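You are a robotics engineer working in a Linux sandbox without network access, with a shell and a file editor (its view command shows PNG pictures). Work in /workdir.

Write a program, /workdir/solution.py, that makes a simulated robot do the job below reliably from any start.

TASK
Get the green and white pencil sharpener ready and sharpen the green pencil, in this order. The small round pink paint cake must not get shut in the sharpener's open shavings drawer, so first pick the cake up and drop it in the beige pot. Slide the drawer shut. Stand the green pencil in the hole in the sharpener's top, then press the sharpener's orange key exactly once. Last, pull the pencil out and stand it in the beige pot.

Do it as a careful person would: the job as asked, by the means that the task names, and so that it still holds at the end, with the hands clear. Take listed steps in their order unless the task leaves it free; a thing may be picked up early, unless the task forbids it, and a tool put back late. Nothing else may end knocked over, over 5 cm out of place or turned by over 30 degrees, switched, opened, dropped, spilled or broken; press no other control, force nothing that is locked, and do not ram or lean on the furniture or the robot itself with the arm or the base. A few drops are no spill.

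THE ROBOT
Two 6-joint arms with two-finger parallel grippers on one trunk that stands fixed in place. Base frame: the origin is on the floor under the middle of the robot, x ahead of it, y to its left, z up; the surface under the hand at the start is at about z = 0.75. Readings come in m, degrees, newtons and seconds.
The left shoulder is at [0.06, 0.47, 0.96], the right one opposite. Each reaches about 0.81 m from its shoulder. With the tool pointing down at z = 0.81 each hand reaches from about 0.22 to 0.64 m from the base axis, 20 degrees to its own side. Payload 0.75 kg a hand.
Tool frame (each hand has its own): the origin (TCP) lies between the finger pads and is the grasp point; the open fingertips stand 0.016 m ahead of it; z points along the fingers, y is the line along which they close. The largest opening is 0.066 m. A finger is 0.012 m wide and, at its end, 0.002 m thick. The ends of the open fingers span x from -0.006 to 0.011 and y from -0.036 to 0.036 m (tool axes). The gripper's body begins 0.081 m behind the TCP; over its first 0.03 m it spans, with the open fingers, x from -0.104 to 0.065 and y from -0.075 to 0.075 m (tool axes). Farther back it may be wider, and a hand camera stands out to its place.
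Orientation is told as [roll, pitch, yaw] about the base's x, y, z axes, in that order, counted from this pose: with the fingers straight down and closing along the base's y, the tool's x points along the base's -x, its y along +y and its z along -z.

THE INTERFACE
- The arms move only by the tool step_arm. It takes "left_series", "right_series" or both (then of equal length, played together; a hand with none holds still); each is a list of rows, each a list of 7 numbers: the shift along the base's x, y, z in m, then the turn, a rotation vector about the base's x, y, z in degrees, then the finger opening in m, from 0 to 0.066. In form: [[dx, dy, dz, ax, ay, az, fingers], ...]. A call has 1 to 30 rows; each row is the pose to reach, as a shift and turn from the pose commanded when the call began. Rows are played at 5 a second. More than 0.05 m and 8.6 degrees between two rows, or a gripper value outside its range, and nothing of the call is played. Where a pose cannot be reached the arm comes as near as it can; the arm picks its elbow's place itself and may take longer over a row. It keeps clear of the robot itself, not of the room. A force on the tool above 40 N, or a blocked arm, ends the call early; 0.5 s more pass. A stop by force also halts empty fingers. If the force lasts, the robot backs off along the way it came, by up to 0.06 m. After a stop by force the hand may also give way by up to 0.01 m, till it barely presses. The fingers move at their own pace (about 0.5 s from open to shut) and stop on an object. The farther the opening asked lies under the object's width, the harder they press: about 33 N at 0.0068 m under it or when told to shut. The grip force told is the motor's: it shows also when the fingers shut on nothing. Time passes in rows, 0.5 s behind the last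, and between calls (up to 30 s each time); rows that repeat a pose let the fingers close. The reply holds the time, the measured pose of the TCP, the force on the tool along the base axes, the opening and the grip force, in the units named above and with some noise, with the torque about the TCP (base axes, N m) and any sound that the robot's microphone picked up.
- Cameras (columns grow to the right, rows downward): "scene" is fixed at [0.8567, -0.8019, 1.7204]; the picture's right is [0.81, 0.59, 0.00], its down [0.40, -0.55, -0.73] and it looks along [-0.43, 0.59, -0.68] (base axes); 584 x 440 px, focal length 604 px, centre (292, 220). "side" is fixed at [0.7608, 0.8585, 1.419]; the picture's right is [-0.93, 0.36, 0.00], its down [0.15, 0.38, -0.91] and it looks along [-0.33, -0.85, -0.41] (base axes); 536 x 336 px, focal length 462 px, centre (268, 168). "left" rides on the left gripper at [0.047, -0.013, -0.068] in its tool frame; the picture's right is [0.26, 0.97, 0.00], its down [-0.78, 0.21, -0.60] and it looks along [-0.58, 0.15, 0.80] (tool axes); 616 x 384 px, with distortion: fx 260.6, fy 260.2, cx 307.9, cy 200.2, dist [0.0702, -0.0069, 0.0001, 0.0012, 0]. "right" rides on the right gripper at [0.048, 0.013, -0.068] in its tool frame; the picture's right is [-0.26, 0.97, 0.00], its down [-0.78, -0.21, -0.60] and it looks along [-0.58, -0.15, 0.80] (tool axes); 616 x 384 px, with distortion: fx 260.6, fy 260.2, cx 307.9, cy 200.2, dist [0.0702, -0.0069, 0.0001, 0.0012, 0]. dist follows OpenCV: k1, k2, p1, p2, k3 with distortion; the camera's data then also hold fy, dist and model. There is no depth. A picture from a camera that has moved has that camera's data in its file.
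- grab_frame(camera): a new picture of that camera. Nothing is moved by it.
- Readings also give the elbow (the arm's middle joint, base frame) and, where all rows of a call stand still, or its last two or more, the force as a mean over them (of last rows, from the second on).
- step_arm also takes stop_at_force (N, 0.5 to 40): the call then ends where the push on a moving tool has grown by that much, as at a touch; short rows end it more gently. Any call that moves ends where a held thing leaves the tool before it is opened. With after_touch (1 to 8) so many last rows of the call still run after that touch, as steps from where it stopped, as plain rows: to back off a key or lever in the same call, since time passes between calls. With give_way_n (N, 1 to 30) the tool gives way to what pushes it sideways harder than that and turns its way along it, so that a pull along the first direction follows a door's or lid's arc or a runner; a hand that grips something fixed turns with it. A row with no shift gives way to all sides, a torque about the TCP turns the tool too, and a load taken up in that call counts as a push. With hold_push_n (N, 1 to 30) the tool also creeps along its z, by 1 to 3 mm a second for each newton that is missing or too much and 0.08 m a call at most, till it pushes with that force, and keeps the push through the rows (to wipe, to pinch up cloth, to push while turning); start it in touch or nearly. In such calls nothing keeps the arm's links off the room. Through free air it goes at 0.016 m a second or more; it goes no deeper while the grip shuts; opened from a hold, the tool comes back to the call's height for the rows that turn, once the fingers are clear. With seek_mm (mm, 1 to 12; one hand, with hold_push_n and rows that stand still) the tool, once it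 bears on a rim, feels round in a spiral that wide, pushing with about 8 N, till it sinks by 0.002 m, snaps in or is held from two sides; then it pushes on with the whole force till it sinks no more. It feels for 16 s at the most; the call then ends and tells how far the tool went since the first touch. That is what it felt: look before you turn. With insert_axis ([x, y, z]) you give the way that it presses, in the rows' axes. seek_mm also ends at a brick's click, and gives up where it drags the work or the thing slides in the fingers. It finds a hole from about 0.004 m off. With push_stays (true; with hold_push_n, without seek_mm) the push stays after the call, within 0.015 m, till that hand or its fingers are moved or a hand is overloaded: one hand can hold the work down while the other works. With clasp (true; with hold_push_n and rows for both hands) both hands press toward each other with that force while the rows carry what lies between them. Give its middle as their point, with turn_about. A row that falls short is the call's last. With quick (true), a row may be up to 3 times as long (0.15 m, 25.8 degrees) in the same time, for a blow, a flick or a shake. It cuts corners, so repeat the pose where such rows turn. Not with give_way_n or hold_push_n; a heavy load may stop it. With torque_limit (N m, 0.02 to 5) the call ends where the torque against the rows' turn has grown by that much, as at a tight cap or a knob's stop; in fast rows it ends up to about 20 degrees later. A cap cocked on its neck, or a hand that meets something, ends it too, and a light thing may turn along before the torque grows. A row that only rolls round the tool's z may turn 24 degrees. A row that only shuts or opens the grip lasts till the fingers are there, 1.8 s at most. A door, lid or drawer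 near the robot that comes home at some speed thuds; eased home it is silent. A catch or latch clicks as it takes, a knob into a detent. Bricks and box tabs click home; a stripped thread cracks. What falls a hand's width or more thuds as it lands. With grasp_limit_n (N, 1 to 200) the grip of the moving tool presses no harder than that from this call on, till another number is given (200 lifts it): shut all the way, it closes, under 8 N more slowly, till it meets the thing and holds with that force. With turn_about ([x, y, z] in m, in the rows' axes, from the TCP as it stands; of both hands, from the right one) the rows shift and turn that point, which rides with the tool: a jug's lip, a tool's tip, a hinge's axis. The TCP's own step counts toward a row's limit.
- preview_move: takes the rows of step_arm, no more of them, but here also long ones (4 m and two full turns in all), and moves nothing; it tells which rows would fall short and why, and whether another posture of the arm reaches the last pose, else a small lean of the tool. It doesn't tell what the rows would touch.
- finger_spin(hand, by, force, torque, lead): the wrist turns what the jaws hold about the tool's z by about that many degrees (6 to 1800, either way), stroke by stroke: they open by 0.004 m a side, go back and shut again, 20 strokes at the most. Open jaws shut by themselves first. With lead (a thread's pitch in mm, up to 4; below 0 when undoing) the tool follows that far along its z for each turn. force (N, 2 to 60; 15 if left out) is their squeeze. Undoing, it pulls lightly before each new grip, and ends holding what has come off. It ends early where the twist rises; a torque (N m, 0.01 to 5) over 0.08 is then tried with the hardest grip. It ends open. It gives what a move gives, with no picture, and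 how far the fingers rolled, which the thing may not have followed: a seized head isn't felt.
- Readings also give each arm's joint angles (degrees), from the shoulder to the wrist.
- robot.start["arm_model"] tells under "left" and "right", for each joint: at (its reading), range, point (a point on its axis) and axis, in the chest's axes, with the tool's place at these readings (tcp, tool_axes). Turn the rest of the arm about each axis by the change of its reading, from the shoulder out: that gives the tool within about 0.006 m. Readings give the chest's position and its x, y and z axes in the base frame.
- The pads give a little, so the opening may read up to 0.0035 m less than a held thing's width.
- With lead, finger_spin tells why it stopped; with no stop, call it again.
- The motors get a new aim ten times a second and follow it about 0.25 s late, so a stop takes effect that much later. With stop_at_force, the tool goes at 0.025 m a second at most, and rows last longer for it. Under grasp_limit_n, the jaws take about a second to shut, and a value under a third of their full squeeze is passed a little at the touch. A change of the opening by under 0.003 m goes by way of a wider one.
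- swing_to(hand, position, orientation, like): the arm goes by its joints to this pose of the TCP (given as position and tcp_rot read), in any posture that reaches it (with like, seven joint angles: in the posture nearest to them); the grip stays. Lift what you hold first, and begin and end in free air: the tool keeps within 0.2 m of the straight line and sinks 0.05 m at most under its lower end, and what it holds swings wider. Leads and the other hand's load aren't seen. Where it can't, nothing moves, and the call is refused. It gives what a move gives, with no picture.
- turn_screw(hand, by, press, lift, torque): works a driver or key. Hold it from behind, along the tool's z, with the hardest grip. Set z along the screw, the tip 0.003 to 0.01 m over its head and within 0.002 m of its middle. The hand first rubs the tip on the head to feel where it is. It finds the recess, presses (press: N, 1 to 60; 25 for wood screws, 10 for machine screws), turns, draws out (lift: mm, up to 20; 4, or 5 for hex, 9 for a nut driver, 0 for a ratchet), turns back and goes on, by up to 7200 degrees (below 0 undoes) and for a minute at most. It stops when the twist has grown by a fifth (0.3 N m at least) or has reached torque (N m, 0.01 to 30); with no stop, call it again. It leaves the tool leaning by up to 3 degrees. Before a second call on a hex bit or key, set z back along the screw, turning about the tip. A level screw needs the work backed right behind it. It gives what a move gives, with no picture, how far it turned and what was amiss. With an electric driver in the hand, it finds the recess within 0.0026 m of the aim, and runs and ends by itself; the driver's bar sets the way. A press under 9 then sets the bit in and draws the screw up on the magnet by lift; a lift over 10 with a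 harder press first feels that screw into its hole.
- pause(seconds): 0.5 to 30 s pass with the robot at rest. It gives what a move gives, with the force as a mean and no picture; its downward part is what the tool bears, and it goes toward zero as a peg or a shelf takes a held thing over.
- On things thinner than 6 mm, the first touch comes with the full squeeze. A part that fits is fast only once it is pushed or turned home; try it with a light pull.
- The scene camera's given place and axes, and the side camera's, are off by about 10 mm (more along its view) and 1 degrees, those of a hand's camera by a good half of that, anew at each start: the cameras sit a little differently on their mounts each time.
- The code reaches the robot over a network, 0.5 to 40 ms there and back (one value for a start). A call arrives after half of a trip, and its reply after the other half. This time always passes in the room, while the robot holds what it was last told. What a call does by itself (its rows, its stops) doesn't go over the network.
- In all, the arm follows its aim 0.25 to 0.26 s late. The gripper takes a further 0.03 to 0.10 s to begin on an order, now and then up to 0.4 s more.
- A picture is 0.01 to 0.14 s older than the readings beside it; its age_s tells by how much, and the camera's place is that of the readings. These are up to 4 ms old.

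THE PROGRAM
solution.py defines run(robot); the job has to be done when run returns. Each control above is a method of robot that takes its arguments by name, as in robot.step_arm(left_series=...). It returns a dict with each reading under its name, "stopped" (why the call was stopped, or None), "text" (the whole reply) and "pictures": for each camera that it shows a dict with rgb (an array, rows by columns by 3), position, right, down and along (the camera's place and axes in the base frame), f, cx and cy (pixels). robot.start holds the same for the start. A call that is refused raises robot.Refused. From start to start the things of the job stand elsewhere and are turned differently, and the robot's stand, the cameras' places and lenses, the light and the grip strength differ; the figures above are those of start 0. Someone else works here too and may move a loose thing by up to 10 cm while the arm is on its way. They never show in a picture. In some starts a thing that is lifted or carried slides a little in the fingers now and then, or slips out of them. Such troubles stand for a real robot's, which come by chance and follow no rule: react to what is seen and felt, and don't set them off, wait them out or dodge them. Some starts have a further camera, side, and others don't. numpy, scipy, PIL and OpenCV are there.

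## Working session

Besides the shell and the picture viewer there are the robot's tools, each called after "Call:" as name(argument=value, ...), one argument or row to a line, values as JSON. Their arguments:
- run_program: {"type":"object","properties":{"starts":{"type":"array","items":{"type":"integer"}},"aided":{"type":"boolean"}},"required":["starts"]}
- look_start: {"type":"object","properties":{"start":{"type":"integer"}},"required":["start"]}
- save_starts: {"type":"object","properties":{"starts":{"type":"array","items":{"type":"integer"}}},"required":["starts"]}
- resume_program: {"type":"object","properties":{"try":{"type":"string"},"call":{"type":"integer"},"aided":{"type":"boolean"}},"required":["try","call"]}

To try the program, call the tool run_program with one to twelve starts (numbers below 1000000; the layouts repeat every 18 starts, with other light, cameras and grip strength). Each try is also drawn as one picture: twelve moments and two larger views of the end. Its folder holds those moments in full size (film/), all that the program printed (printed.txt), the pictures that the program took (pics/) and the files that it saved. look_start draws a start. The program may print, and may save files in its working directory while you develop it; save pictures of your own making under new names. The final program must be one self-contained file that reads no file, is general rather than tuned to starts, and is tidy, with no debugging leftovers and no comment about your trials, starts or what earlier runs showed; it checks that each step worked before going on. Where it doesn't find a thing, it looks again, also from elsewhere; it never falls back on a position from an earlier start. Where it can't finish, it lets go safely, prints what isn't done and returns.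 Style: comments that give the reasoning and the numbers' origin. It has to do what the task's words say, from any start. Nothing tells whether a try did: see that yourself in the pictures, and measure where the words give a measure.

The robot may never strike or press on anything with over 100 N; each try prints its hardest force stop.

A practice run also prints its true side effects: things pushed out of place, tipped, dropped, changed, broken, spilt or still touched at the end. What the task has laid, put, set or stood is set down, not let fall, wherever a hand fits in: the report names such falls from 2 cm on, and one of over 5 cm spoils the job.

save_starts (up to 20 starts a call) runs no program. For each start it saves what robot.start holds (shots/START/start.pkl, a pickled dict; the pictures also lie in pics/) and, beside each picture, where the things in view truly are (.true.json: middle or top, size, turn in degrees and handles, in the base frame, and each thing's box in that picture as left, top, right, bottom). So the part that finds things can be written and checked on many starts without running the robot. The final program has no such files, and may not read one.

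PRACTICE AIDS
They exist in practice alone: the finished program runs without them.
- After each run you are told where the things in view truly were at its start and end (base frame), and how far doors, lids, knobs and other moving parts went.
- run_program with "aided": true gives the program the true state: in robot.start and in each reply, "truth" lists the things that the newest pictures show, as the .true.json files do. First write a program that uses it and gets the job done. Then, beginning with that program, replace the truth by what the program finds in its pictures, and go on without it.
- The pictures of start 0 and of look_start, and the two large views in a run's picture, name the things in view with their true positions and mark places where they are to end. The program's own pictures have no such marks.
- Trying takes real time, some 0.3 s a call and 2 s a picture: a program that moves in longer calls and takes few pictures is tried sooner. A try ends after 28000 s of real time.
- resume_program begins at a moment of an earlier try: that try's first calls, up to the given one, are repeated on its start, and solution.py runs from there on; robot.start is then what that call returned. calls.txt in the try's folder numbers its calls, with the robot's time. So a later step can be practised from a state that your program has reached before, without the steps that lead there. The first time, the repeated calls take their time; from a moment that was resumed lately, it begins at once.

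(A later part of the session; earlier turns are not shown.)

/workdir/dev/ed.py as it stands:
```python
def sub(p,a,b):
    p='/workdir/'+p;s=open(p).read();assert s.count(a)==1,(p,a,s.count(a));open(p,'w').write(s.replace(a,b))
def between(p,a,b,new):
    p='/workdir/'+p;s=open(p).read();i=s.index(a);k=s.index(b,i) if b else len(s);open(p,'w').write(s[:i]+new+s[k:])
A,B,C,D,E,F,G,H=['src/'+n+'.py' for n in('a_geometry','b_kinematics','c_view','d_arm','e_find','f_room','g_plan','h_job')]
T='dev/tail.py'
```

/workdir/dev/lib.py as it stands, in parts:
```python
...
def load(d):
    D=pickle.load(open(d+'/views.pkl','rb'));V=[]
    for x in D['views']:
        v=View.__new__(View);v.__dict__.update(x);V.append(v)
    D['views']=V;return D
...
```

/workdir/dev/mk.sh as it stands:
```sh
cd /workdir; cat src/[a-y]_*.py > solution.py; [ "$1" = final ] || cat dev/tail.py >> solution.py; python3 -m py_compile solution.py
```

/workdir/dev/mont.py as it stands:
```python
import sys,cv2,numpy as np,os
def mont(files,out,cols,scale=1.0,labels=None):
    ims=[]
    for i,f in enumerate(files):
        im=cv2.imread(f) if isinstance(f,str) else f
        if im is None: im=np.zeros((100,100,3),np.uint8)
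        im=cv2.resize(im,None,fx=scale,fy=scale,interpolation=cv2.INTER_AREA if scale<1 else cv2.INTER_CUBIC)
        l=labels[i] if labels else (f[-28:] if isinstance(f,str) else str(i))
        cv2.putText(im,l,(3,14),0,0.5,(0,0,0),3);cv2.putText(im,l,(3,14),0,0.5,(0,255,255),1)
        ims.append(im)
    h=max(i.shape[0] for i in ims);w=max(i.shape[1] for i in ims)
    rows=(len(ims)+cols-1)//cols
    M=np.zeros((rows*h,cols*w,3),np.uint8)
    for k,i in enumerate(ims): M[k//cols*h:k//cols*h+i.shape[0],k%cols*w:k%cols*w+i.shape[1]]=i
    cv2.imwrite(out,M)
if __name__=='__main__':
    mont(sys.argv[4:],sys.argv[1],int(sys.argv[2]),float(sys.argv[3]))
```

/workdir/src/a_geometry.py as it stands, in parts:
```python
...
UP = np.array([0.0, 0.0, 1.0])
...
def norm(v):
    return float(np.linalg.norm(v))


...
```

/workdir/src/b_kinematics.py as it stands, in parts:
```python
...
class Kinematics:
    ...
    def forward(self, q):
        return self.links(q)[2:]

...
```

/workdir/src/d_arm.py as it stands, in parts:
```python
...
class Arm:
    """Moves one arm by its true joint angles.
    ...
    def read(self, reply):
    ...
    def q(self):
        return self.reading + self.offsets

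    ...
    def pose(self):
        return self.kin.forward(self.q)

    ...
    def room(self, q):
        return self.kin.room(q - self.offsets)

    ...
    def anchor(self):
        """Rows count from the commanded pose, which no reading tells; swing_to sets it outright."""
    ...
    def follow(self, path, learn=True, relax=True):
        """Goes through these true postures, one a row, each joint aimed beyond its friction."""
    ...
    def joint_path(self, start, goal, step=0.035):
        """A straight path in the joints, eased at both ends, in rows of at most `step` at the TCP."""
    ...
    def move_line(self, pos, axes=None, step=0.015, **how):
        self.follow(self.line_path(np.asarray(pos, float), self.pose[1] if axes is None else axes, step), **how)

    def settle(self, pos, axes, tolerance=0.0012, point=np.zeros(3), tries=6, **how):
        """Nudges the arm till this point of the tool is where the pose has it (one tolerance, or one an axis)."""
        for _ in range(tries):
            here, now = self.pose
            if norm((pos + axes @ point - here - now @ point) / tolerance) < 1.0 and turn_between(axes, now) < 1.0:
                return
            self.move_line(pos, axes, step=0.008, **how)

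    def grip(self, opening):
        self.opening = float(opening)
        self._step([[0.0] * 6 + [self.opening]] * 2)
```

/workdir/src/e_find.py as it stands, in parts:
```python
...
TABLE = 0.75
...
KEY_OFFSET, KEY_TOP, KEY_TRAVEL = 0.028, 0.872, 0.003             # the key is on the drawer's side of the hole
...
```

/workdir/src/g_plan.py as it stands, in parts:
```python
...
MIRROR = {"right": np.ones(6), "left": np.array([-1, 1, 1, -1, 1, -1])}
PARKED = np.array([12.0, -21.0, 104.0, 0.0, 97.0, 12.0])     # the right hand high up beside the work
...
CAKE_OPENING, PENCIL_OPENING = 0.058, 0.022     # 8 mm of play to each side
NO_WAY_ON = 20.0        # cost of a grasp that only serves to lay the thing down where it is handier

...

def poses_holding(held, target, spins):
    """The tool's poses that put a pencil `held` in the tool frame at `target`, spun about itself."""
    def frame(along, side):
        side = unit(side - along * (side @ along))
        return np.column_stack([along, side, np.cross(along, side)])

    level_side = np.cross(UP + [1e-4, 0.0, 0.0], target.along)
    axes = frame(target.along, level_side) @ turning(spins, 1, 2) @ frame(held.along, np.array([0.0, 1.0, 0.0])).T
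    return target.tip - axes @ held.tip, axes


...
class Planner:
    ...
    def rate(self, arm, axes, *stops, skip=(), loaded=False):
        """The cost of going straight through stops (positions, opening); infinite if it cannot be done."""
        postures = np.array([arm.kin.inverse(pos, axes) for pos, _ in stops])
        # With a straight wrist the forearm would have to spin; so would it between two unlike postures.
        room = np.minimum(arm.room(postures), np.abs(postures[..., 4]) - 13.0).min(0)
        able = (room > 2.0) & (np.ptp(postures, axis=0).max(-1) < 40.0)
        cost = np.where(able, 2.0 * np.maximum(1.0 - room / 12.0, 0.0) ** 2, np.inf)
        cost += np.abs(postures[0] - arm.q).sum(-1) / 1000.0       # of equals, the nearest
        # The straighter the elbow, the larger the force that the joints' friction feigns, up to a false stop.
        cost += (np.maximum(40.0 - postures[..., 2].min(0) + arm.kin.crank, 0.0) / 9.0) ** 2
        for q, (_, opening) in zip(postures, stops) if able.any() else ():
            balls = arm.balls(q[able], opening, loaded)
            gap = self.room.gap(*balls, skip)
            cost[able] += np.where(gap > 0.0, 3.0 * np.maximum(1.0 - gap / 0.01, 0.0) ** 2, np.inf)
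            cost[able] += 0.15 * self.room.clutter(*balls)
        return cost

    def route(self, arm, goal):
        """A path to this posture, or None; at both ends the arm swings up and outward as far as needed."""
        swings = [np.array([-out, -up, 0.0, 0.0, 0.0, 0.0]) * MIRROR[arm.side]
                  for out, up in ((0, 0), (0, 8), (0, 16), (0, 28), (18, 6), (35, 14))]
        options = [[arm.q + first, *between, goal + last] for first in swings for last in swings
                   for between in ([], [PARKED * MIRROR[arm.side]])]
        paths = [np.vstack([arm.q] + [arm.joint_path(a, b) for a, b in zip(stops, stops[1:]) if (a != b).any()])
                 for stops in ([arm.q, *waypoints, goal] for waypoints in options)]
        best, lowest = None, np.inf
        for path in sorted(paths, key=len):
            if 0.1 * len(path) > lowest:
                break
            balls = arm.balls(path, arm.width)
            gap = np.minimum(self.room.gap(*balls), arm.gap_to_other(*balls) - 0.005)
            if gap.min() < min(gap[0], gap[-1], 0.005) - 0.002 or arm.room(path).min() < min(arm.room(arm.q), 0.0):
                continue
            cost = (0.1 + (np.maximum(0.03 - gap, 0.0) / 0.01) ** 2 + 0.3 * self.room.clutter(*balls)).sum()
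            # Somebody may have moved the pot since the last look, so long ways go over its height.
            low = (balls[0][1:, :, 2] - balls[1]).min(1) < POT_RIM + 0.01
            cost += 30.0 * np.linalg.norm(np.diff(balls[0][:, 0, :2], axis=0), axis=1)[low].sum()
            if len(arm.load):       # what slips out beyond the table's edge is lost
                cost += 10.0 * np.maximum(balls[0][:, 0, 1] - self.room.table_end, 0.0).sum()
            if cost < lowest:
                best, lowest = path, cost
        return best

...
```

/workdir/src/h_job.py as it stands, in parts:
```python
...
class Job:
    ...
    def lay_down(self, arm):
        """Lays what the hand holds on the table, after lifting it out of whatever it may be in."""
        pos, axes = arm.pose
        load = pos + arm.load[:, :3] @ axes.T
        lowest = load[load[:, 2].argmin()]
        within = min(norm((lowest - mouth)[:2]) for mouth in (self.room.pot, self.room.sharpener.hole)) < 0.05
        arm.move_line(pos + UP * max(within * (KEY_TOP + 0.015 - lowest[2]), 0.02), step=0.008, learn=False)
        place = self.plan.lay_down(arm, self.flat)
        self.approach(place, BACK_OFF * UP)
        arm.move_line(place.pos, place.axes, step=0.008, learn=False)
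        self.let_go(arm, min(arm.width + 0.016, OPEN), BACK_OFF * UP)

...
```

View /workdir/runs/024_start211/film.png

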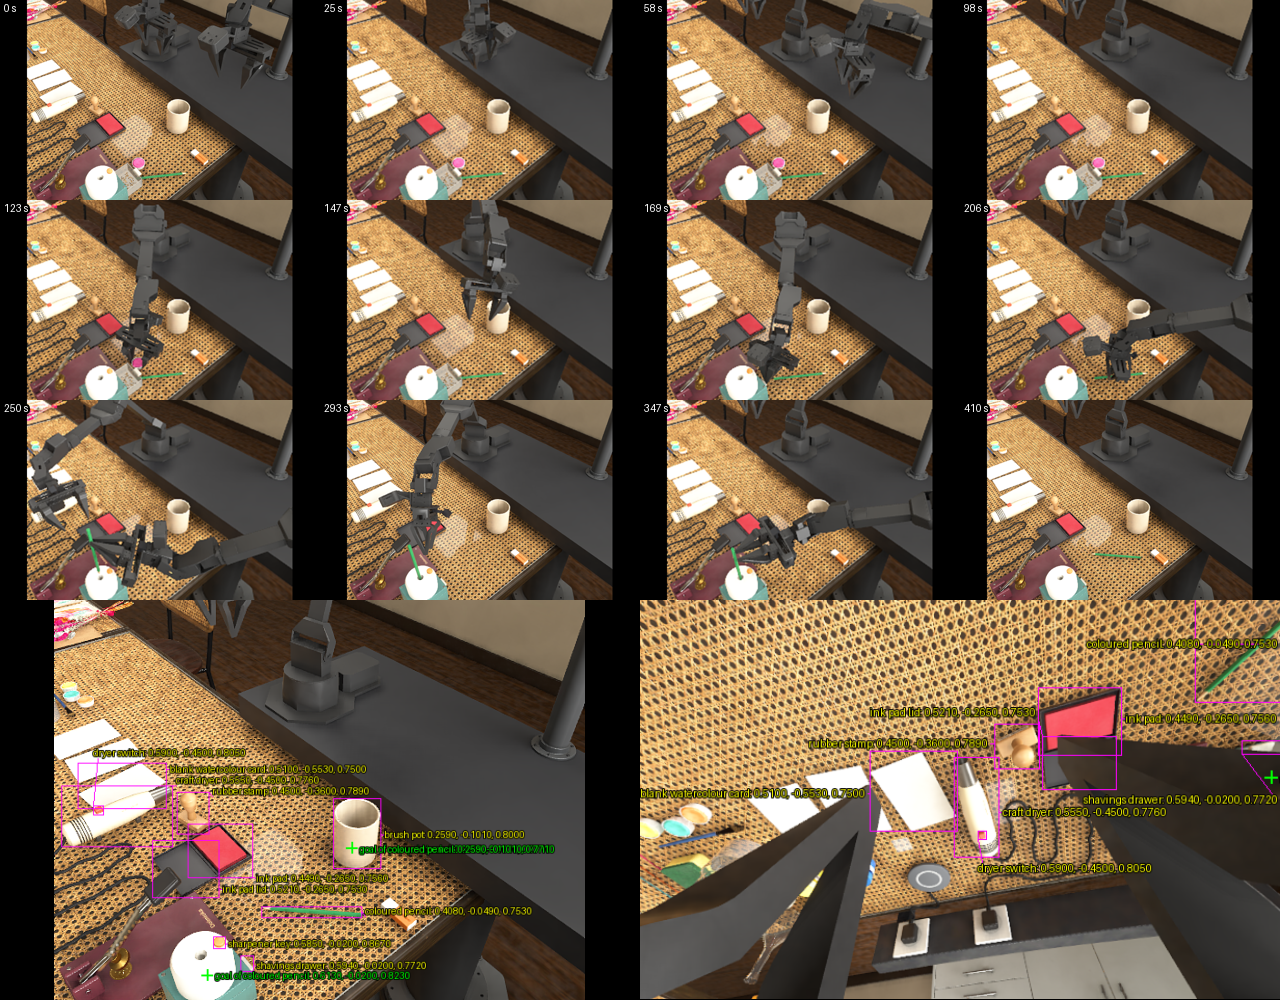

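```bash
cd /workdir; ls runs/024_start211; tail -32 runs/024_start211/calls.txt | cut -c1-260; cat > dev/t46.py <<'E'
exec(open('dev/lib.py').read())
D=load('runs/024_start211');print(D['views'][-1].q)
E
python3 dev/t46.py
```

```text
calls.txt
film
film.png
moves.txt
notes.txt
pics
printed.txt
solution.py
views.pkl
176 362.7 s step_arm
177 363.6 s step_arm
178 364.6 s step_arm
179 365.3 s swing_to
180 366.1 s swing_to
181 367.1 s step_arm
182 368.0 s step_arm
183 369.0 s step_arm
184 369.9 s step_arm
185 370.6 s swing_to
186 371.7 s swing_to
187 373.0 s step_arm
188 374.0 s step_arm
189 374.9 s step_arm
190 375.8 s step_arm
191 376.6 s swing_to
192 377.4 s swing_to
193 379.3 s step_arm
194 380.2 s step_arm
195 381.2 s step_arm
196 382.1 s step_arm
197 382.8 s swing_to
198 384.3 s swing_to
199 386.1 s step_arm
200 392.2 s step_arm
201 395.7 s step_arm
202 398.0 s step_arm
203 399.2 s step_arm
204 401.1 s step_arm
205 407.7 s step_arm
206 409.1 s step_arm
207 409.8 s swing_to
{'right': array([ 11.9992, -21.6653, 104.0698,   0.1606,  96.8865,  12.31  ]), 'left': array([ -54.1658,   49.8012,   68.7032,  -64.6391,  -50.3296, -130.1325])}
```

```bash
cd /workdir; sed -n '168,177p' runs/024_start211/calls.txt; cp solution.py /tmp/sol_dev.py; cat > solution.py <<'E'
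def run(robot):
    print({k:v for k,v in robot.start.items() if k.startswith('left') or k in('text','stopped')})
E
```

```text
168 348.8 s step_arm
169 350.2 s step_arm
170 351.5 s step_arm
171 352.6 s step_arm
172 354.0 s step_arm
173 355.1 s step_arm
174 357.6 s step_arm
175 361.8 s step_arm
176 362.7 s step_arm
177 363.6 s step_arm
```

Call:
resume_program(
  try="runs/024_start211",
  call=175,
)

```text
start 211: the program ran to its end; ended at 362 s after 0 calls; force stops 0; side effects: pencil is still touched; picture: runs/025_start211/film.png
truly, at the start (base frame, m): rose paint cake middle [0.47, -0.056, 0.756], turned -167.0 degrees; brush pot middle [0.259, -0.101, 0.8], turned 26.0 degrees; shavings drawer middle [0.54, -0.021, 0.772], slid to 0.0541 (shut 0.0, open 0.055); coloured pencil middle [0.441, 0.023, 0.753], turned 147.0 degrees; sharpener hole top [0.613, -0.02, 0.823], turned -89.0 degrees; sharpener key middle [0.585, -0.02, 0.867], slid to -0.0 (shut 0.0, open 0.003); eraser middle [0.3, 0.05, 0.756], turned -90.0 degrees; ink pad middle [0.449, -0.265, 0.756], turned -90.0 degrees; rubber stamp middle [0.45, -0.36, 0.789], turned -78.0 degrees; ink pad lid middle [0.521, -0.265, 0.753], turned to 180.0 degrees (shut 0.0, open 180.0); embosser lever middle [0.649, -0.14, 0.846], turned to -24.0 degrees (shut -24.0, open 1.0); electric pencil sharpener middle [0.613, -0.02, 0.808], turned -89.0 degrees
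truly, at the end (base frame, m): rose paint cake middle [0.249, -0.107, 0.762], turned -155.0 degrees; brush pot middle [0.259, -0.101, 0.8], turned 26.0 degrees; shavings drawer middle [0.594, -0.02, 0.772], slid to 0.0 (shut 0.0, open 0.055); coloured pencil middle [0.491, -0.152, 1.016], turned 167.0 degrees; sharpener hole top [0.613, -0.02, 0.823], turned -89.0 degrees; sharpener key middle [0.585, -0.02, 0.867], slid to -0.0 (shut 0.0, open 0.003); embosser lever middle [0.649, -0.14, 0.846], turned to -24.0 degrees (shut -24.0, open 1.0); electric pencil sharpener middle [0.613, -0.02, 0.808], turned -89.0 degrees; ink pad middle [0.449, -0.265, 0.756], turned -90.0 degrees; ink pad lid middle [0.521, -0.265, 0.753], turned to 180.0 degrees (shut 0.0, open 180.0); card embosser middle [0.65, -0.14, 0.775], turned -90.0 degrees; rubber stamp middle [0.45, -0.36, 0.789], turned -78.0 degrees; dryer switch middle [0.59, -0.45, 0.805], slid to 0.0 (shut 0.0, open 0.01); craft dryer middle [0.555, -0.45, 0.776], turned 180.0 degrees; eraser middle [0.3, 0.05, 0.756], turned -90.0 degrees; electric pencil sharpener cord middle [0.76, -0.023, 0.764]
truly, parts that move: shavings drawer slides from 0 (shut) to 55 (open) mm: 54.1 at the start, 0 to 54.1 on the way, 0 at the end; sharpener key slides from 0 (shut) to 3 (open) mm: -0 at the start, -0 to 3 on the way, -0 at the end; ink pad lid turns from 0 (shut) to 180 (open) degrees: 180 at the start, 180 to 180 on the way, 180 at the end; embosser lever turns from -24 (shut) to 1 (open) degrees: -24 at the start, -24 to -24 on the way, -24 at the end; dryer switch slides from 0 (shut) to 10 (open) mm: 0 at the start, 0 to 0 on the way, 0 at the end
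{'stopped': None, 'text': "time: 361.8\nleft_position: [0.5146, -0.1311, 1.0729]\nleft_tcp_rot: [60.4, 78.3, -170.8]\nleft_force: [11.5, -8.9, -14.1]\nleft_moment: [-0.11, -0.08, 0.31]\nleft_grip_width: 0.0044\nleft_grasp_force: 33.2\nleft_joint angles: [53.3, 45.9, 0.0, 50.5, 66.8, -1.7, 123.5]\nleft_elbow: [0.2158, 0.2644, 1.1238]\nleft hand out of reach, approached as far as the arm can: row 16 (row 16: the arm can't take that pose from this posture; short by 0.024 m and 6.0 degrees)\nright_position: [0.3046, -0.4152, 1.0994]\nright_tcp_rot: [1.7, -2.1, -2.1]\nright_force: [-1.6, -0.2, -0.2]\nright_moment: [0.03, -0.03, -0.05]\nright_grip_width: 0.0661\nright_grasp_force: 0.1\nright_joint angles: [11.7, -21.7, 0.0, 104.3, 1.1, 94.9, 13.9]\nright_elbow: [0.008, -0.4811, 1.2633]\nleft joints allow a turn about the tool's z of: [360.0, -90.0]\nchest position: [0.0001, 0.0002, 0.9599]\nchest axes: [[1.0, 0.0, 0.0], [0.0, 1.0, 0.0], [0.0, 0.0, 1.0]]", 'left_position': [0.5146, -0.1311, 1.0729], 'left_tcp_rot': [60.4, 78.3, -170.8], 'left_force': [11.5, -8.9, -14.1], 'left_moment': [-0.11, -0.08, 0.31], 'left_grip_width': 0.0044, 'left_grasp_force': 33.2, 'left_joint angles': [53.3, 45.9, 0.0, 50.5, 66.8, -1.7, 123.5], 'left_elbow': [0.2158, 0.2644, 1.1238], 'left hand out of reach, approached as far as the arm can': "row 16 (row 16: the arm can't take that pose from this posture; short by 0.024 m and 6.0 degrees)", "left joints allow a turn about the tool's z of": [360.0, -90.0]}
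```

```bash
cd /workdir; cat > /tmp/e.py <<'E'
exec(open('/workdir/dev/ed.py').read())
sub(G,'''def poses_holding(''','''def wrist_stops(start, goal):
    """Postures from start to goal such that, while the wrist is nearly straight, no other joint moves.

    Rows are poses, and there a pose does not tell the arm how to share a roll between forearm and hand.
    """
    side = np.sign(goal[4])
    if side * start[4] > BENT_WRIST - 5.0 or start[4] == goal[4]:
        return [goal]
    share = start[4] / (start[4] - goal[4]) if side * start[4] < -BENT_WRIST else 0.0
    middle = start + share * (goal - start)
    pitches = (-side * BENT_WRIST if share else start[4], side * BENT_WRIST)
    return [np.r_[middle[:4], pitch, middle[5]] for pitch in pitches] + [goal]


def poses_holding(''')
sub(G,'''NO_WAY_ON = 20.0 ''','''BENT_WRIST = 15.0       # degrees of wrist pitch from which on the two rolls are well told apart
NO_WAY_ON = 20.0 ''')
sub(G,'np.abs(postures[..., 4]) - 13.0)','np.abs(postures[..., 4]) - BENT_WRIST + 2.0)')
between(G,'        options = [[arm.q + first','        best, lowest = None','''        paths = []
        for first, between, last in product(swings, ([], [PARKED * MIRROR[arm.side]]), swings):
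            stops = [arm.q]
            for waypoint in (arm.q + first, *between, goal + last, goal):
                stops += wrist_stops(stops[-1], waypoint)
            legs = [arm.joint_path(a, b) for a, b in zip(stops, stops[1:]) if (a != b).any()]
            paths.append(np.vstack([arm.q, *legs]))
''')
sub(H,'''        within = min(norm((lowest - mouth)[:2]) for mouth in (self.room.pot, self.room.sharpener.hole)) < 0.05
        arm.move_line(pos + UP * max(within * (KEY_TOP + 0.015 - lowest[2]), 0.02), step=0.008, learn=False)
''','''        within = min(norm((lowest - mouth)[:2]) for mouth in (self.room.pot, self.room.sharpener.hole)) < 0.05
        lift = (KEY_TOP + 0.015 if within else TABLE + 0.03) - lowest[2]
        if lift > 0.0:
            arm.move_line(pos + lift * UP, step=0.008, learn=False)
''')
E
python3 /tmp/e.py; sh dev/mk.sh; cut -c1-200 runs/024_start200/notes.txt | sed -n '1,50p'
```

```text
88 v12 survey cake [0.4973 0.0217 0.7609] pot [ 0.2899 -0.2246  0.85  ] Sharpener(hole=array([ 0.597 , -0.0638,  0.866 ]), front=array([-0.9995, -0.0329,  0.    ]), drawer=np.float64(0.056000000000000
88 v12 >> drop_cake
98 v12 approach ('l c5.4 t37 h-80', array([0.496 , 0.0289, 0.7673]))
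107 v13   settled l [ 0.3 -0.3 -0.7]
110 v13   settled l [ 0.1 -0.2  0.3]
112 v13   settled l [0.6 0.2 0.6]
113 v13 took [ 0.7 -0.6  1.2] w 40.0
115 v13 approach ('l c2.2 t60 h-90', array([ 0.2905, -0.2133,  0.87  ]))
121 v14 pot True [ 0.2899 -0.2246  0.85  ]
124 v14   settled l [ 0.   0.8 -1.4]
135 v15 >> shut_drawer
137 v15 approach ('r c0.9 t25 h0', array([ 0.4515, -0.0724,  0.7811]))
155 v17   settled r [-0.3  0.5  0.4]
162 v17 SOUND {'heard': 'click'}
174 v19 sharpener Sharpener(hole=array([ 0.5969, -0.064 ,  0.866 ]), front=array([-0.9989, -0.0471,  0.    ]), drawer=np.float64(2.7755575615628914e-17))
174 v19 >> stand_pencil_in_hole
176 v19 approach ('r c1.0 t12 h15', array([ 0.4285, -0.0038,  0.7655]))
191 v20   settled r [-0.   0.7 -0.7]
196 v20   settled r [0.5 1.5 5.1]
200 v20   settled r [1.1 1.2 3.9]
201 v20 SETBACK the fingers do not hold it
287 v32 survey cake None pot [ 0.2892 -0.2246  0.85  ] Sharpener(hole=array([ 0.597 , -0.0638,  0.866 ]), front=array([-0.9992, -0.0408,  0.    ]), drawer=np.float64(0.0030000000000000304)) Pencil(tip
287 v32 >> stand_pencil_in_hole
295 v32 approach ('r c0.6 t0 h168', array([ 0.4452, -0.0917,  0.7642]))
312 v33   settled r [-0.4  0.4  0.8]
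316 v33   settled r [0.7 0.3 1.4]
320 v33   settled r [0.3 0.  1.4]
321 v33 took [0.7 0.3 1.4] w 6.4
321 v33 held [115.6  -0.4  11.7] [-1.     -0.0016  0.0013] tip [ 0.3355 -0.0569  0.7538] hole [ 0.597  -0.0638  0.866 ]
324 v33 approach ('r c0.2 t90 h37', array([ 0.5872, -0.0706,  0.9386]))
342 v36 held [117.5   3.   12.5] [-1.     -0.009   0.0008] tip [ 0.5945 -0.0613  0.909 ] hole [ 0.5968 -0.0637  0.866 ]
346 v36   settled r [0.5 0.3 0.9]
357 v39 held [117.1   4.4  12.9] [-0.9998 -0.0214 -0.0017] tip [ 0.5968 -0.0624  0.8791] hole [ 0.5965 -0.0632  0.866 ]
360 v39   settled r [ 0.1 -0.2 -0.6]
362 v39   settled r [ 0.1  0.4 -1.6]
363 v39   settled r [0.  0.  0.9]
365 v39   settled r [-0.6  0.3  0.2]
367 v39   settled r [0.2 0.4 0.6]
376 v41 standing Pencil(tip=array([ 0.5997, -0.0727,  0.8266]), along=array([-0.0412,  0.0969,  0.9944]))
376 v41 >> press_key
376 v41 >> stand_pencil_in_hole
378 v41 approach ('r c1.9 t40 h40', array([ 0.5642, -0.068 ,  0.8961]))
396 v43   settled r [-1.   0.1  0.2]
398 v43 SOUND {'heard': 'click, click'}
401 v43 >> stand_pencil_in_pot
420 v46 standing Pencil(tip=array([ 0.5977, -0.0635,  0.826 ]), along=array([-0.0441, -0.0171,  0.9989]))
421 v46 approach ('r c0.5 t92 h21', array([ 0.5864, -0.0678,  0.9555]))
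429 v47 unlocated right
434 v47   settled r [ 0.1  0.  -1.1]
436 v47   settled r [ 0.5  0.9 -0.5]
```

```bash
cd /workdir; grep -h SOUND runs/*/notes.txt | sed 's/.*SOUND//' | sort | uniq -c; grep -l 'click, click' runs/*/notes.txt; awk '$1>=390 && $1<=402' runs/024_start200/moves.txt | cut -c1-230; awk '$2>=388 && $2<=403' runs/024_start200/calls.txt;  awk '$1>=186 && $1<=203' runs/024_start200/moves.txt | cut -c1-230
```

```text
     91  {'heard': 'click'}
      6  {'heard': 'click, click'}
      1  {'heard': 'click, click, click'}
runs/018_start52/notes.txt
runs/021_start103/notes.txt
runs/021_start109/notes.txt
runs/021_start111/notes.txt
runs/023_start125/notes.txt
runs/024_start200/notes.txt
runs/024_start205/notes.txt
391 r n27 want [  1.93  -1.76 -33.91   6.88  85.63  -5.73] err [-0.01  0.02 -0.11  0.21  0.22 -0.23] push [ 0.17 -1.12 -0.54  0.08  0.61 -0.41] F [6.4, 5.0, 1.2] w 65.6 []
395 r n6 want [ 0.11  6.18 -0.1   0.33 -5.91 -0.16] err [-0.03 -0.32  0.25 -0.   -0.   -0.43] push [ 0.17  1.4  -0.68  0.08 -0.11 -0.41] F [-0.6, -0.4, -1.9] w 0.0 []
396 r n1 want [ 0.03  0.32 -0.25  0.    0.    0.43] err [-0.01 -0.15  0.22  0.44 -0.02 -0.51] push [ 0.17  1.49 -0.82  0.08  0.61  0.38] F [-0.5, -0.4, -3.7] w 0.0 []
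398 r n7 want [ 0.01  1.61  0.92 -0.14 -2.57  0.15] err [-0.02 -0.62 -0.36  0.18  0.32  0.14] push [ 0.17  1.49  0.05 -0.26 -0.11  0.38] F [-5.6, -4.9, 12.3] w 0.0 []
401 r n4 want [-0.05 -5.91  1.32 -0.69  5.24  0.43] err [ 0.06  0.42  0.01  0.32 -0.19 -0.23] push [-0.04 -1.12  0.05 -0.26  0.61  0.38] F [12.6, 9.9, 1.0] w 0.0 []
179 390.8 s step_arm
180 390.8 s grab_frame
181 390.9 s grab_frame
182 392.5 s step_arm
183 394.9 s step_arm
184 396.2 s step_arm
185 398.5 s step_arm
186 400.7 s step_arm
186 r n1 want [-0.09  0.18  0.36 -0.04 -0.35  0.18] err [-0.08 -0.14 -0.12 -0.02  0.18 -0.07] push [-0.03  1.31  0.36 -0.28 -0.23 -0.01] F [-7.9, -11.3, -0.1] w 21.6 []
187 r n1 want [ 0.08  0.14  0.12  0.02 -0.18  0.07] err [ 0.03  0.34 -0.21  0.3   0.12  0.08] push [ 0.15  1.11  0.48  0.47 -0.3  -0.05] F [0.7, 2.4, -4.2] w 21.6 []
188 r n1 want [-0.03 -0.34  0.21 -0.3  -0.12 -0.08] err [ 0.03  0.41 -0.28 -0.07  0.15  0.22] push [-0.05 -0.98  0.66 -0.24 -0.39 -0.08] F [13.4, 16.5, -4.1] w 21.6 []
190 r n1 want [-0.03 -0.41  0.28  0.07 -0.15 -0.22] err [ 0.02  0.25  0.3   0.46 -0.25  0.16] push [-0.05 -1.13  0.48  0.23 -0.24 -0.17] F [-4.2, -4.8, -3.6] w 21.6 []
191 r n1 want [-0.02 -0.25 -0.3  -0.46  0.25 -0.16] err [ 0.02  0.23 -0.32  0.07  0.11 -0.18] push [-0.05 -1.27 -0.15 -0.28  0.2  -0.07] F [11.9, 16.1, -2.9] w 21.6 []
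193 r n3 want [-0.18  1.44 -0.65 -0.1  -0.83  0.13] err [ 0.09 -0.4   0.18  0.15 -0.12 -0.07] push [-0.05  1.11 -0.15 -0.28 -0.24 -0.05] F [6.8, 9.7, -0.5] w 21.6 []
194 r n1 want [-0.09  0.4  -0.18 -0.15  0.12  0.07] err [ 0.05 -0.43  0.27  0.13 -0.08 -0.09] push [-0.05  1.11 -0.15 -0.28  0.2  -0.05] F [3.0, 3.2, -0.3] w 21.6 []
196 r n1 want [-0.05  0.43 -0.27 -0.13  0.08  0.09] err [ 0.06 -0.45 -0.1  -0.03  0.15 -0.08] push [-0.05  1.11 -0.15 -0.28  0.2  -0.05] F [1.3, 0.6, -0.2] w 21.6 []
198 r n1 want [-0.06  0.46  0.02  0.04 -0.09  0.06] err [ 0.05 -0.23  0.04  0.25 -0.12 -0.05] push [-0.05  1.11  0.48  0.23 -0.24 -0.05] F [-3.1, -4.0, -0.8] w 12.5 []
200 r n1 want [-0.05  0.23 -0.04 -0.25  0.12  0.05] err [ 0.05 -0.14 -0.47 -0.21  0.4   0.09] push [-0.05  1.11 -0.15 -0.28  0.2  -0.05] F [-10.9, -14.7, -1.3] w 12.5 []
```

```bash
cd /workdir; for f in $(grep -l 'click, click' runs/*/notes.txt); do echo $f; grep -B3 -A1 'click, click' $f | cut -c1-120; t=$(grep 'click, click' $f | head -1| cut -d' ' -f1); awk -v t=$t '$1>=t-2 && $1<=t+4' $(dirname $f)/moves.txt | cut -c1-220; done; python3 - <<'E'
import json,glob
j=json.load(open(glob.glob('/workdir/shots/0/pics/*scene.true.json')[0]))
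for t in (j if isinstance(j,list) else j.get('things',j)):
    if 'key' in str(t) or 'hole' in str(t) or 'sharpener' in str(t):print(t)
E
```

```text
runs/018_start52/notes.txt
244 v28 approach ('r c2.0 t40 h40', array([ 0.5965, -0.0279,  0.8961]))
258 v29 unlocated right
263 v30   settled r [-0.3  0.3 -0.6]
266 v30 SOUND {'heard': 'click, click'}
268 v30 >> stand_pencil_in_pot
266 r n7 want [-0.04  1.08  1.58 -0.01 -2.77  0.07] err [ 0.03 -0.62 -0.19  0.03 -0.09 -0.24] push [-0.16  1.27  0.31 -0.46 -0.24 -0.14] F [8.2, 6.7, 11.8] w 0.2 []
268 r n4 want [-0.01 -5.82  1.75  0.05  4.97  0.15] err [-0.03  0.15  0.44 -0.01 -0.08 -0.05] push [-0.16 -0.98  0.31 -0.52  0.46 -0.14] F [-2.8, -2.9, -4.3] w 0.2 []
runs/021_start103/notes.txt
512 v54 >> stand_pencil_in_hole
513 v54 approach ('r c2.1 t40 h29', array([ 0.5846, -0.0308,  0.8961]))
532 v56   settled r [-0.2  0.9 -0.2]
535 v56 SOUND {'heard': 'click, click'}
537 v56 >> stand_pencil_in_pot
535 r n7 want [-0.06  1.09  1.59 -0.82 -2.58  0.97] err [ 0.07 -0.46 -0.2  -0.44 -0.74 -0.  ] push [-0.21  1.14  0.3  -0.62 -0.52  0.33] F [3.8, 4.1, 8.1] w 0.2 []
537 r n4 want [ 0.24 -5.93  1.62  1.58  5.64 -1.38] err [-0.04  0.13  0.37 -0.27 -0.27  0.45] push [ 0.09 -1.03  0.3   0.22  0.11 -0.14] F [3.3, 2.7, -3.6] w 0.2 []
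runs/021_start109/notes.txt
271 v28 >> stand_pencil_in_hole
272 v28 approach ('r c2.0 t34 h59', array([ 0.5882, -0.0874,  0.8965]))
295 v30   settled r [0.3 0.8 0.4]
298 v30 SOUND {'heard': 'click, click, click'}
300 v30 >> stand_pencil_in_pot
298 r n7 want [-0.01  1.08  1.77  0.89 -2.63 -1.11] err [ 0.01 -0.42 -0.77 -0.31  0.63  0.08] push [-0.2   0.94  0.34 -0.35 -0.21  0.04] F [4.7, 2.8, 9.1] w 0.0 []
300 r n4 want [-0.58 -5.21  0.34 -1.4   5.21  2.24] err [-0.17  0.04 -0.03 -0.04  0.17 -0.06] push [-0.2  -1.41  0.34  0.5   0.2  -0.55] F [10.8, 4.0, 0.9] w 0.0 []
runs/021_start111/notes.txt
273 v31 >> stand_pencil_in_hole
275 v31 approach ('r c2.0 t40 h29', array([ 0.5765, -0.0732,  0.8961]))
294 v33   settled r [-0.3 -0.4 -0.7]
296 v33 SOUND {'heard': 'click, click'}
298 v33 >> stand_pencil_in_pot
294 r n1 want [ 0.1   0.02 -0.22 -0.14  0.23 -0.04] err [ 0.01 -0.05  0.25 -0.18 -0.17  0.39] push [ 0.19  1.17 -0.58 -0.16  0.29  0.22] F [8.3, 8.2, 0.0] w 0.0 []
296 r n7 want [-0.01  1.52  0.88 -0.77 -2.37  0.71] err [-0.02 -0.69 -0.31  0.22  0.68 -0.05] push [-0.04  1.17  0.13 -0.16  0.16  0.28] F [0.3, 1.1, 12.3] w 0.0 []
298 r n4 want [ 0.26 -5.81  1.21  1.36  4.84 -1.73] err [ 0.09  0.37 -0.08  0.47  0.05 -0.32] push [ 0.19 -0.89  0.13  0.5   0.29  0.22] F [5.2, 6.3, -1.3] w 0.0 []
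runs/023_start125/notes.txt
273 v28 >> stand_pencil_in_hole
274 v28 approach ('r c2.0 t40 h29', array([ 0.5756, -0.021 ,  0.8961]))
292 v30   settled r [-1.2  0.4 -2.6]
295 v30 SOUND {'heard': 'click, click'}
297 v30 >> stand_pencil_in_pot
295 r n6 want [-0.06  1.    1.48 -0.98 -2.77  1.09] err [ 0.06 -0.17 -1.03 -0.25  0.57 -0.14] push [-0.2   1.45 -0.22 -0.41 -0.15  0.  ] F [6.3, 6.6, 9.2] w 0.0 []
297 r n4 want [ 0.24 -6.2   2.44  1.37  4.33 -1.23] err [ 0.04  0.47  0.03  0.37 -0.19 -0.27] push [ 0.05 -1.12 -0.22  0.12  0.   -0.36] F [16.2, 16.7, 2.8] w 0.0 []
runs/024_start200/notes.txt
376 v41 >> stand_pencil_in_hole
378 v41 approach ('r c1.9 t40 h40', array([ 0.5642, -0.068 ,  0.8961]))
396 v43   settled r [-1.   0.1  0.2]
398 v43 SOUND {'heard': 'click, click'}
401 v43 >> stand_pencil_in_pot
396 r n1 want [ 0.03  0.32 -0.25  0.    0.    0.43] err [-0.01 -0.15  0.22  0.44 -0.02 -0.51] push [ 0.17  1.49 -0.82  0.08  0.61  0.38] F [-0.5, -0.4, -3.7] w 0.0 []
398 r n7 want [ 0.01  1.61  0.92 -0.14 -2.57  0.15] err [-0.02 -0.62 -0.36  0.18  0.32  0.14] push [ 0.17  1.49  0.05 -0.26 -0.11  0.38] F [-5.6, -4.9, 12.3] w 0.0 []
401 r n4 want [-0.05 -5.91  1.32 -0.69  5.24  0.43] err [ 0.06  0.42  0.01  0.32 -0.19 -0.23] push [-0.04 -1.12  0.05 -0.26  0.61  0.38] F [12.6, 9.9, 1.0] w 0.0 []
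runs/024_start205/notes.txt
247 v28 >> stand_pencil_in_hole
248 v28 approach ('l c2.0 t40 h-29', array([0.5643, 0.0227, 0.8935]))
273 v30   settled l [0.1 0.1 0.6]
275 v30 SOUND {'heard': 'click, click'}
277 v30 >> stand_pencil_in_pot
273 l n1 want [ 0.    0.02 -0.2   0.37  0.26 -0.18] err [-0.01 -0.   -0.12  0.06  0.16 -0.07] push [ 0.23  1.34 -0.34  0.48  0.09 -0.04] F [16.1, -14.5, 1.7] w 0.1 []
275 l n7 want [ 0.01  1.23  1.49  0.64 -2.69 -0.82] err [-0.01 -0.38 -0.26  0.17  0.1  -0.04] push [ 0.23  1.34  0.19  0.48  0.13 -0.04] F [5.0, -4.5, 8.7] w 0.1 []
277 l n4 want [-0.26 -6.12  1.96 -1.15  4.65  1.22] err [ 0.09 -0.04  0.2   0.03 -0.24 -0.12] push [-0.2  -1.19  0.19  0.4   0.09 -0.13] F [-6.0, 5.4, -3.6] w 0.1 []
{'name': 'sharpener hole', 'top': [0.614, -0.07, 0.823], 'size': [0.011, 0.011], 'yaw': -89.0}
{'name': 'sharpener key', 'centre': [0.586, -0.071, 0.867], 'handles': [[0.586, -0.071, 0.872]], 'moves': 'slides', 'axis': [0.0, 0.0, -1.0], 'now': -0.0, 'shut_open': [0.0, 0.003], 'box': [388, 275, 397, 282]}
{'name': 'electric pencil sharpener', 'centre': [0.614, -0.07, 0.808], 'size': [0.084, 0.1, 0.116], 'yaw': -89.0, 'tilt': 0, 'foot_top_z': [0.75, 0.866], 'box': [368, 271, 436, 351]}
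```

```bash
cd /workdir; tail -2 runs/024_start200/notes.txt; cat > dev/exp_head.py <<'E'

import pickle,re
np.set_printoptions(precision=4,suppress=True,linewidth=200)
def rig(robot,d):
    D=pickle.load(open('/workdir/'+d+'/views.pkl','rb'));sn=pickle.load(open('/workdir/shots/0/start.pkl','rb'))
    st=dict(D['start']);st.update(robot.start);st['pictures']=sn['pictures']
    class R:
        Refused=robot.Refused;start=st
        def __getattr__(s,n):
            f=getattr(robot,n)
            def g(**k):
                r=f(**k);R.last=r;return r
            return g
    r=R();arms={s:Arm(r,s) for s in('right','left')};arms['right'].other,arms['left'].other=arms['left'],arms['right']
    for s,a in arms.items():a.offsets=OFF[s]
    return r,arms
def key(r):return [t for t in r.last.get('truth',[]) if 'key' in t['name']]
E
cat > dev/exp1.py <<'E'
def run(robot):
    print([k for k in robot.start])
    def go(dz,n=1):
        r=robot.step_arm(right_series=[[0,0,dz,0,0,0,0.0]]*n)
        k=[t for t in r.get('truth',[]) if 'key' in t['name']]
        print(r['time'],r['right_position'],r['right_force'],r.get('heard'),[(t['now'],t['centre']) for t in k])
    go(-0.012)
    for i in range(16):go(-0.001)
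    print('up')
    for i in range(10):go(0.002)
    print('down')
    for i in range(10):go(-0.002)
E
cp dev/exp1.py solution.py
```

```text
529 v55 right [-0.09  0.15 -0.59  0.82  1.4  -0.56] [-13.    3.4  -0.8] [  5.5  -3.  -10.2  -0.6   0.1   0.1] 21
529 v55 left [ 0.49  0.   -0.24 -1.87 -0.14 -2.74] [-16.8   8.4   0.6] [ 2.9  5.7 13.2 -0.3  0.3  0.1] 20
```

Call:
resume_program(
  try="runs/024_start200",
  call=184,
  aided=true,
)

```text
start 200: the program ran to its end; ended at 422 s after 37 calls; force stops 0; side effects: sharpener key is still touched; picture: runs/026_start200/film.png
truly, at the start (base frame, m): rose paint cake middle [0.514, 0.015, 0.756], turned 35.0 degrees; brush pot middle [0.306, -0.232, 0.8], turned -80.0 degrees; shavings drawer middle [0.54, -0.072, 0.772], slid to 0.054 (shut 0.0, open 0.055); coloured pencil middle [0.417, 0.001, 0.753], turned 161.0 degrees; sharpener hole top [0.614, -0.07, 0.823], turned -89.0 degrees; sharpener key middle [0.586, -0.071, 0.867], slid to -0.0 (shut 0.0, open 0.003); eraser middle [0.3, 0.0, 0.756], turned -90.0 degrees; ink pad middle [0.449, -0.315, 0.756], turned -90.0 degrees; electric pencil sharpener middle [0.614, -0.07, 0.808], turned -89.0 degrees
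truly, at the end (base frame, m): rose paint cake middle [0.312, -0.242, 0.762], turned 29.0 degrees; brush pot middle [0.306, -0.232, 0.8], turned -80.0 degrees; shavings drawer middle [0.594, -0.071, 0.772], slid to 0.0 (shut 0.0, open 0.055); coloured pencil middle [0.611, -0.068, 0.908], turned -45.0 degrees; sharpener hole top [0.614, -0.07, 0.823], turned -89.0 degrees; sharpener key middle [0.586, -0.071, 0.864], slid to 0.003 (shut 0.0, open 0.003); electric pencil sharpener middle [0.614, -0.07, 0.808], turned -89.0 degrees; embosser lever middle [0.649, -0.19, 0.846], turned to -24.0 degrees (shut -24.0, open 1.0); card embosser middle [0.65, -0.19, 0.775], turned -90.0 degrees; electric pencil sharpener cord middle [0.761, -0.072, 0.764]; electric pencil sharpener plug middle [0.86, -0.07, 0.814], turned -90.0 degrees; ink pad lid middle [0.521, -0.315, 0.753], turned to 180.0 degrees (shut 0.0, open 180.0); ink pad middle [0.449, -0.315, 0.756], turned -90.0 degrees; eraser middle [0.3, 0.0, 0.756], turned -90.0 degrees; craft dryer cord middle [0.708, -0.402, 0.754]; rubber stamp middle [0.45, -0.41, 0.789], turned -78.0 degrees
truly, parts that move: shavings drawer slides from 0 (shut) to 55 (open) mm: 54 at the start, -0 to 54 on the way, 0 at the end; sharpener key slides from 0 (shut) to 3 (open) mm: -0 at the start, -0 to 3 on the way, 3 at the end; dryer switch slides from 0 (shut) to 10 (open) mm: 0 at the start, 0 to 0 on the way, 0 at the end; ink pad lid turns from 0 (shut) to 180 (open) degrees: 180 at the start, 180 to 180 on the way, 180 at the end; embosser lever turns from -24 (shut) to 1 (open) degrees: -24 at the start, -24 to -24 on the way, -24 at the end
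 -0.071, 0.867])]
402.7 [0.5794, -0.0707, 0.8917] [-1.8, -1.8, 5.6] None [(-0.0, [0.586, -0.071, 0.867])]
403.4 [0.5794, -0.0705, 0.8916] [-1.3, -0.3, 4.9] None [(-0.0, [0.586, -0.071, 0.867])]
404.1 [0.5797, -0.0703, 0.8913] [-1.2, -0.1, 6.1] None [(0.0001, [0.586, -0.071, 0.867])]
404.9 [0.5798, -0.0703, 0.8907] [-2.3, -0.9, 5.8] None [(0.001, [0.586, -0.071, 0.866])]
405.6 [0.58, -0.07, 0.89] [-2.9, -1.3, 6.4] None [(0.0017, [0.586, -0.071, 0.865])]
406.3 [0.5803, -0.0699, 0.8895] [-3.5, -2.9, 6.8] click [(0.0024, [0.586, -0.071, 0.864])]
407.1 [0.5806, -0.0697, 0.8895] [1.9, 1.4, 6.6] None [(0.0023, [0.586, -0.071, 0.865])]
407.8 [0.5806, -0.0697, 0.8893] [1.9, 0.9, 6.4] None [(0.0025, [0.586, -0.071, 0.864])]
up
408.5 [0.5805, -0.0697, 0.8891] [2.7, 3.5, 5.9] None [(0.0027, [0.586, -0.071, 0.864])]
409.2 [0.5803, -0.0698, 0.8886] [-5.0, -4.2, 3.8] None [(0.0029, [0.586, -0.071, 0.864])]
410.0 [0.5802, -0.0698, 0.8885] [-6.8, -5.3, 1.9] None [(0.003, [0.586, -0.071, 0.864])]
410.7 [0.5802, -0.0699, 0.8885] [-1.0, 0.0, 0.6] None [(0.003, [0.586, -0.071, 0.864])]
411.4 [0.58, -0.07, 0.8885] [-2.1, -1.8, 0.1] None [(0.003, [0.586, -0.071, 0.864])]
412.2 [0.5796, -0.0703, 0.8885] [-4.7, -3.3, -0.5] None [(0.003, [0.586, -0.071, 0.864])]
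412.9 [0.5792, -0.0706, 0.8886] [-5.5, -4.6, -3.1] None [(0.003, [0.586, -0.071, 0.864])]
413.6 [0.5789, -0.0709, 0.8885] [-3.5, -3.2, -2.0] None [(0.003, [0.586, -0.071, 0.864])]
414.4 [0.5785, -0.0713, 0.8884] [-7.3, -3.9, -3.1] None [(0.0028, [0.586, -0.071, 0.864])]
415.1 [0.5782, -0.0715, 0.8883] [-4.1, -3.2, -3.2] None [(0.0028, [0.586, -0.071, 0.864])]
down
415.8 [0.5782, -0.0715, 0.8885] [4.1, 2.5, -0.4] None [(0.0026, [0.586, -0.071, 0.864])]
416.6 [0.5782, -0.0715, 0.8886] [6.1, 4.3, 1.9] None [(0.0025, [0.586, -0.071, 0.864])]
417.3 [0.5786, -0.0709, 0.8891] [6.3, 4.3, 3.2] click [(0.0019, [0.586, -0.071, 0.865])]
418.0 [0.5789, -0.0707, 0.8893] [2.6, 2.0, 3.8] None [(0.002, [0.586, -0.071, 0.865])]
418.7 [0.5789, -0.071, 0.8887] [8.3, 6.2, 4.6] None [(0.0027, [0.586, -0.071, 0.864])]
419.5 [0.579, -0.0709, 0.8887] [1.9, 1.3, 5.1] None [(0.0027, [0.586, -0.071, 0.864])]
420.2 [0.5793, -0.0708, 0.8884] [4.9, 4.0, 5.2] None [(0.003, [0.586, -0.071, 0.864])]
420.9 [0.5797, -0.0705, 0.8888] [3.2, 2.3, 5.6] None [(0.0029, [0.586, -0.071, 0.864])]
421.7 [0.5798, -0.0704, 0.8884] [3.9, 2.8, 6.9] None [(0.003, [0.586, -0.071, 0.864])]
422.4 [0.5802, -0.0701, 0.8887] [3.1, 2.1, 8.5] None [(0.003, [0.586, -0.071, 0.864])]
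```

```bash
cd /workdir; cat > /tmp/e.py <<'E'
exec(open('/workdir/dev/ed.py').read())
sub(D,'''    def grip(self, opening):''','''    def dip(self, start, depth):
        """Takes the TCP `depth` lower than the posture `start` has it, by the shoulder alone, and keeps the push."""
        reach = norm((self.kin.forward(start)[0] - self.kin.shoulder)[:2])
        path = np.tile(start, (6, 1))
        path[:, 1] = np.linspace(self.q[1], start[1] + np.degrees(depth / reach), 7)[1:]
        self.follow(path, learn=False, relax=False)

    def grip(self, opening):''')
E
python3 /tmp/e.py
cat > dev/exp2.py <<'E'
def run(robot):
    r,arms=rig(robot,RUN);arm=arms[SIDE];arm.opening=0.0;arm.anchor()
    pos,axes=arm.pose;rng=np.random.default_rng(1)
    for i in range(24):
        p=pos+rng.uniform(-0.0015,0.0015,3)*[1,1,0]
        arm.move_line(p+0.02*UP,axes,step=0.01);arm.move_line(p,axes,step=0.01);arm.settle(p,axes)
        arm.push[1,1]=rng.uniform(0.9,1.5)
        p0=arm.pose[0];q=arm.q
        if i%3==0:arm.move_line(p-0.019*UP,axes,step=0.003,learn=False,relax=False)
        else:arm.dip(q,0.021)
        o=['old' if i%3==0 else 'new',round(arm.push[1,1],2),r.last.get('heard'),[t['now'] for t in key(r)],round(r.last[SIDE+'_force'][2]),((arm.pose[0]-p0)*1e3).round(1)]
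        if i%3==0:arm.move_line(p+0.02*UP,axes,learn=False)
        else:arm.dip(q,-0.012)
        print(*o,'|',r.last.get('heard'),round((arm.pose[0]-p0)[2]*1e3))
E
cat > dev/mkexp.sh <<'E'
cd /workdir; python3 - "$@" <<'P'
import sys,re,glob
run,side,exp=sys.argv[1:4]
N=open(run+'/notes.txt').read()
off={s:[float(x) for x in re.search(r'v\d+ %s \[(.*?)\]'%s,N).group(1).split()] for s in('left','right')}
s=''.join(open(f).read() for f in sorted(glob.glob('src/[a-y]_*.py')))
s+='\nRUN=%r;SIDE=%r;OFF={k:np.array(v) for k,v in %r.items()}\n'%(run,side,off)+open('dev/exp_head.py').read()+open(exp).read()
open('solution.py','w').write(s)
P
E
sh dev/mkexp.sh runs/024_start200 right dev/exp2.py
```

```text
(no output)
```

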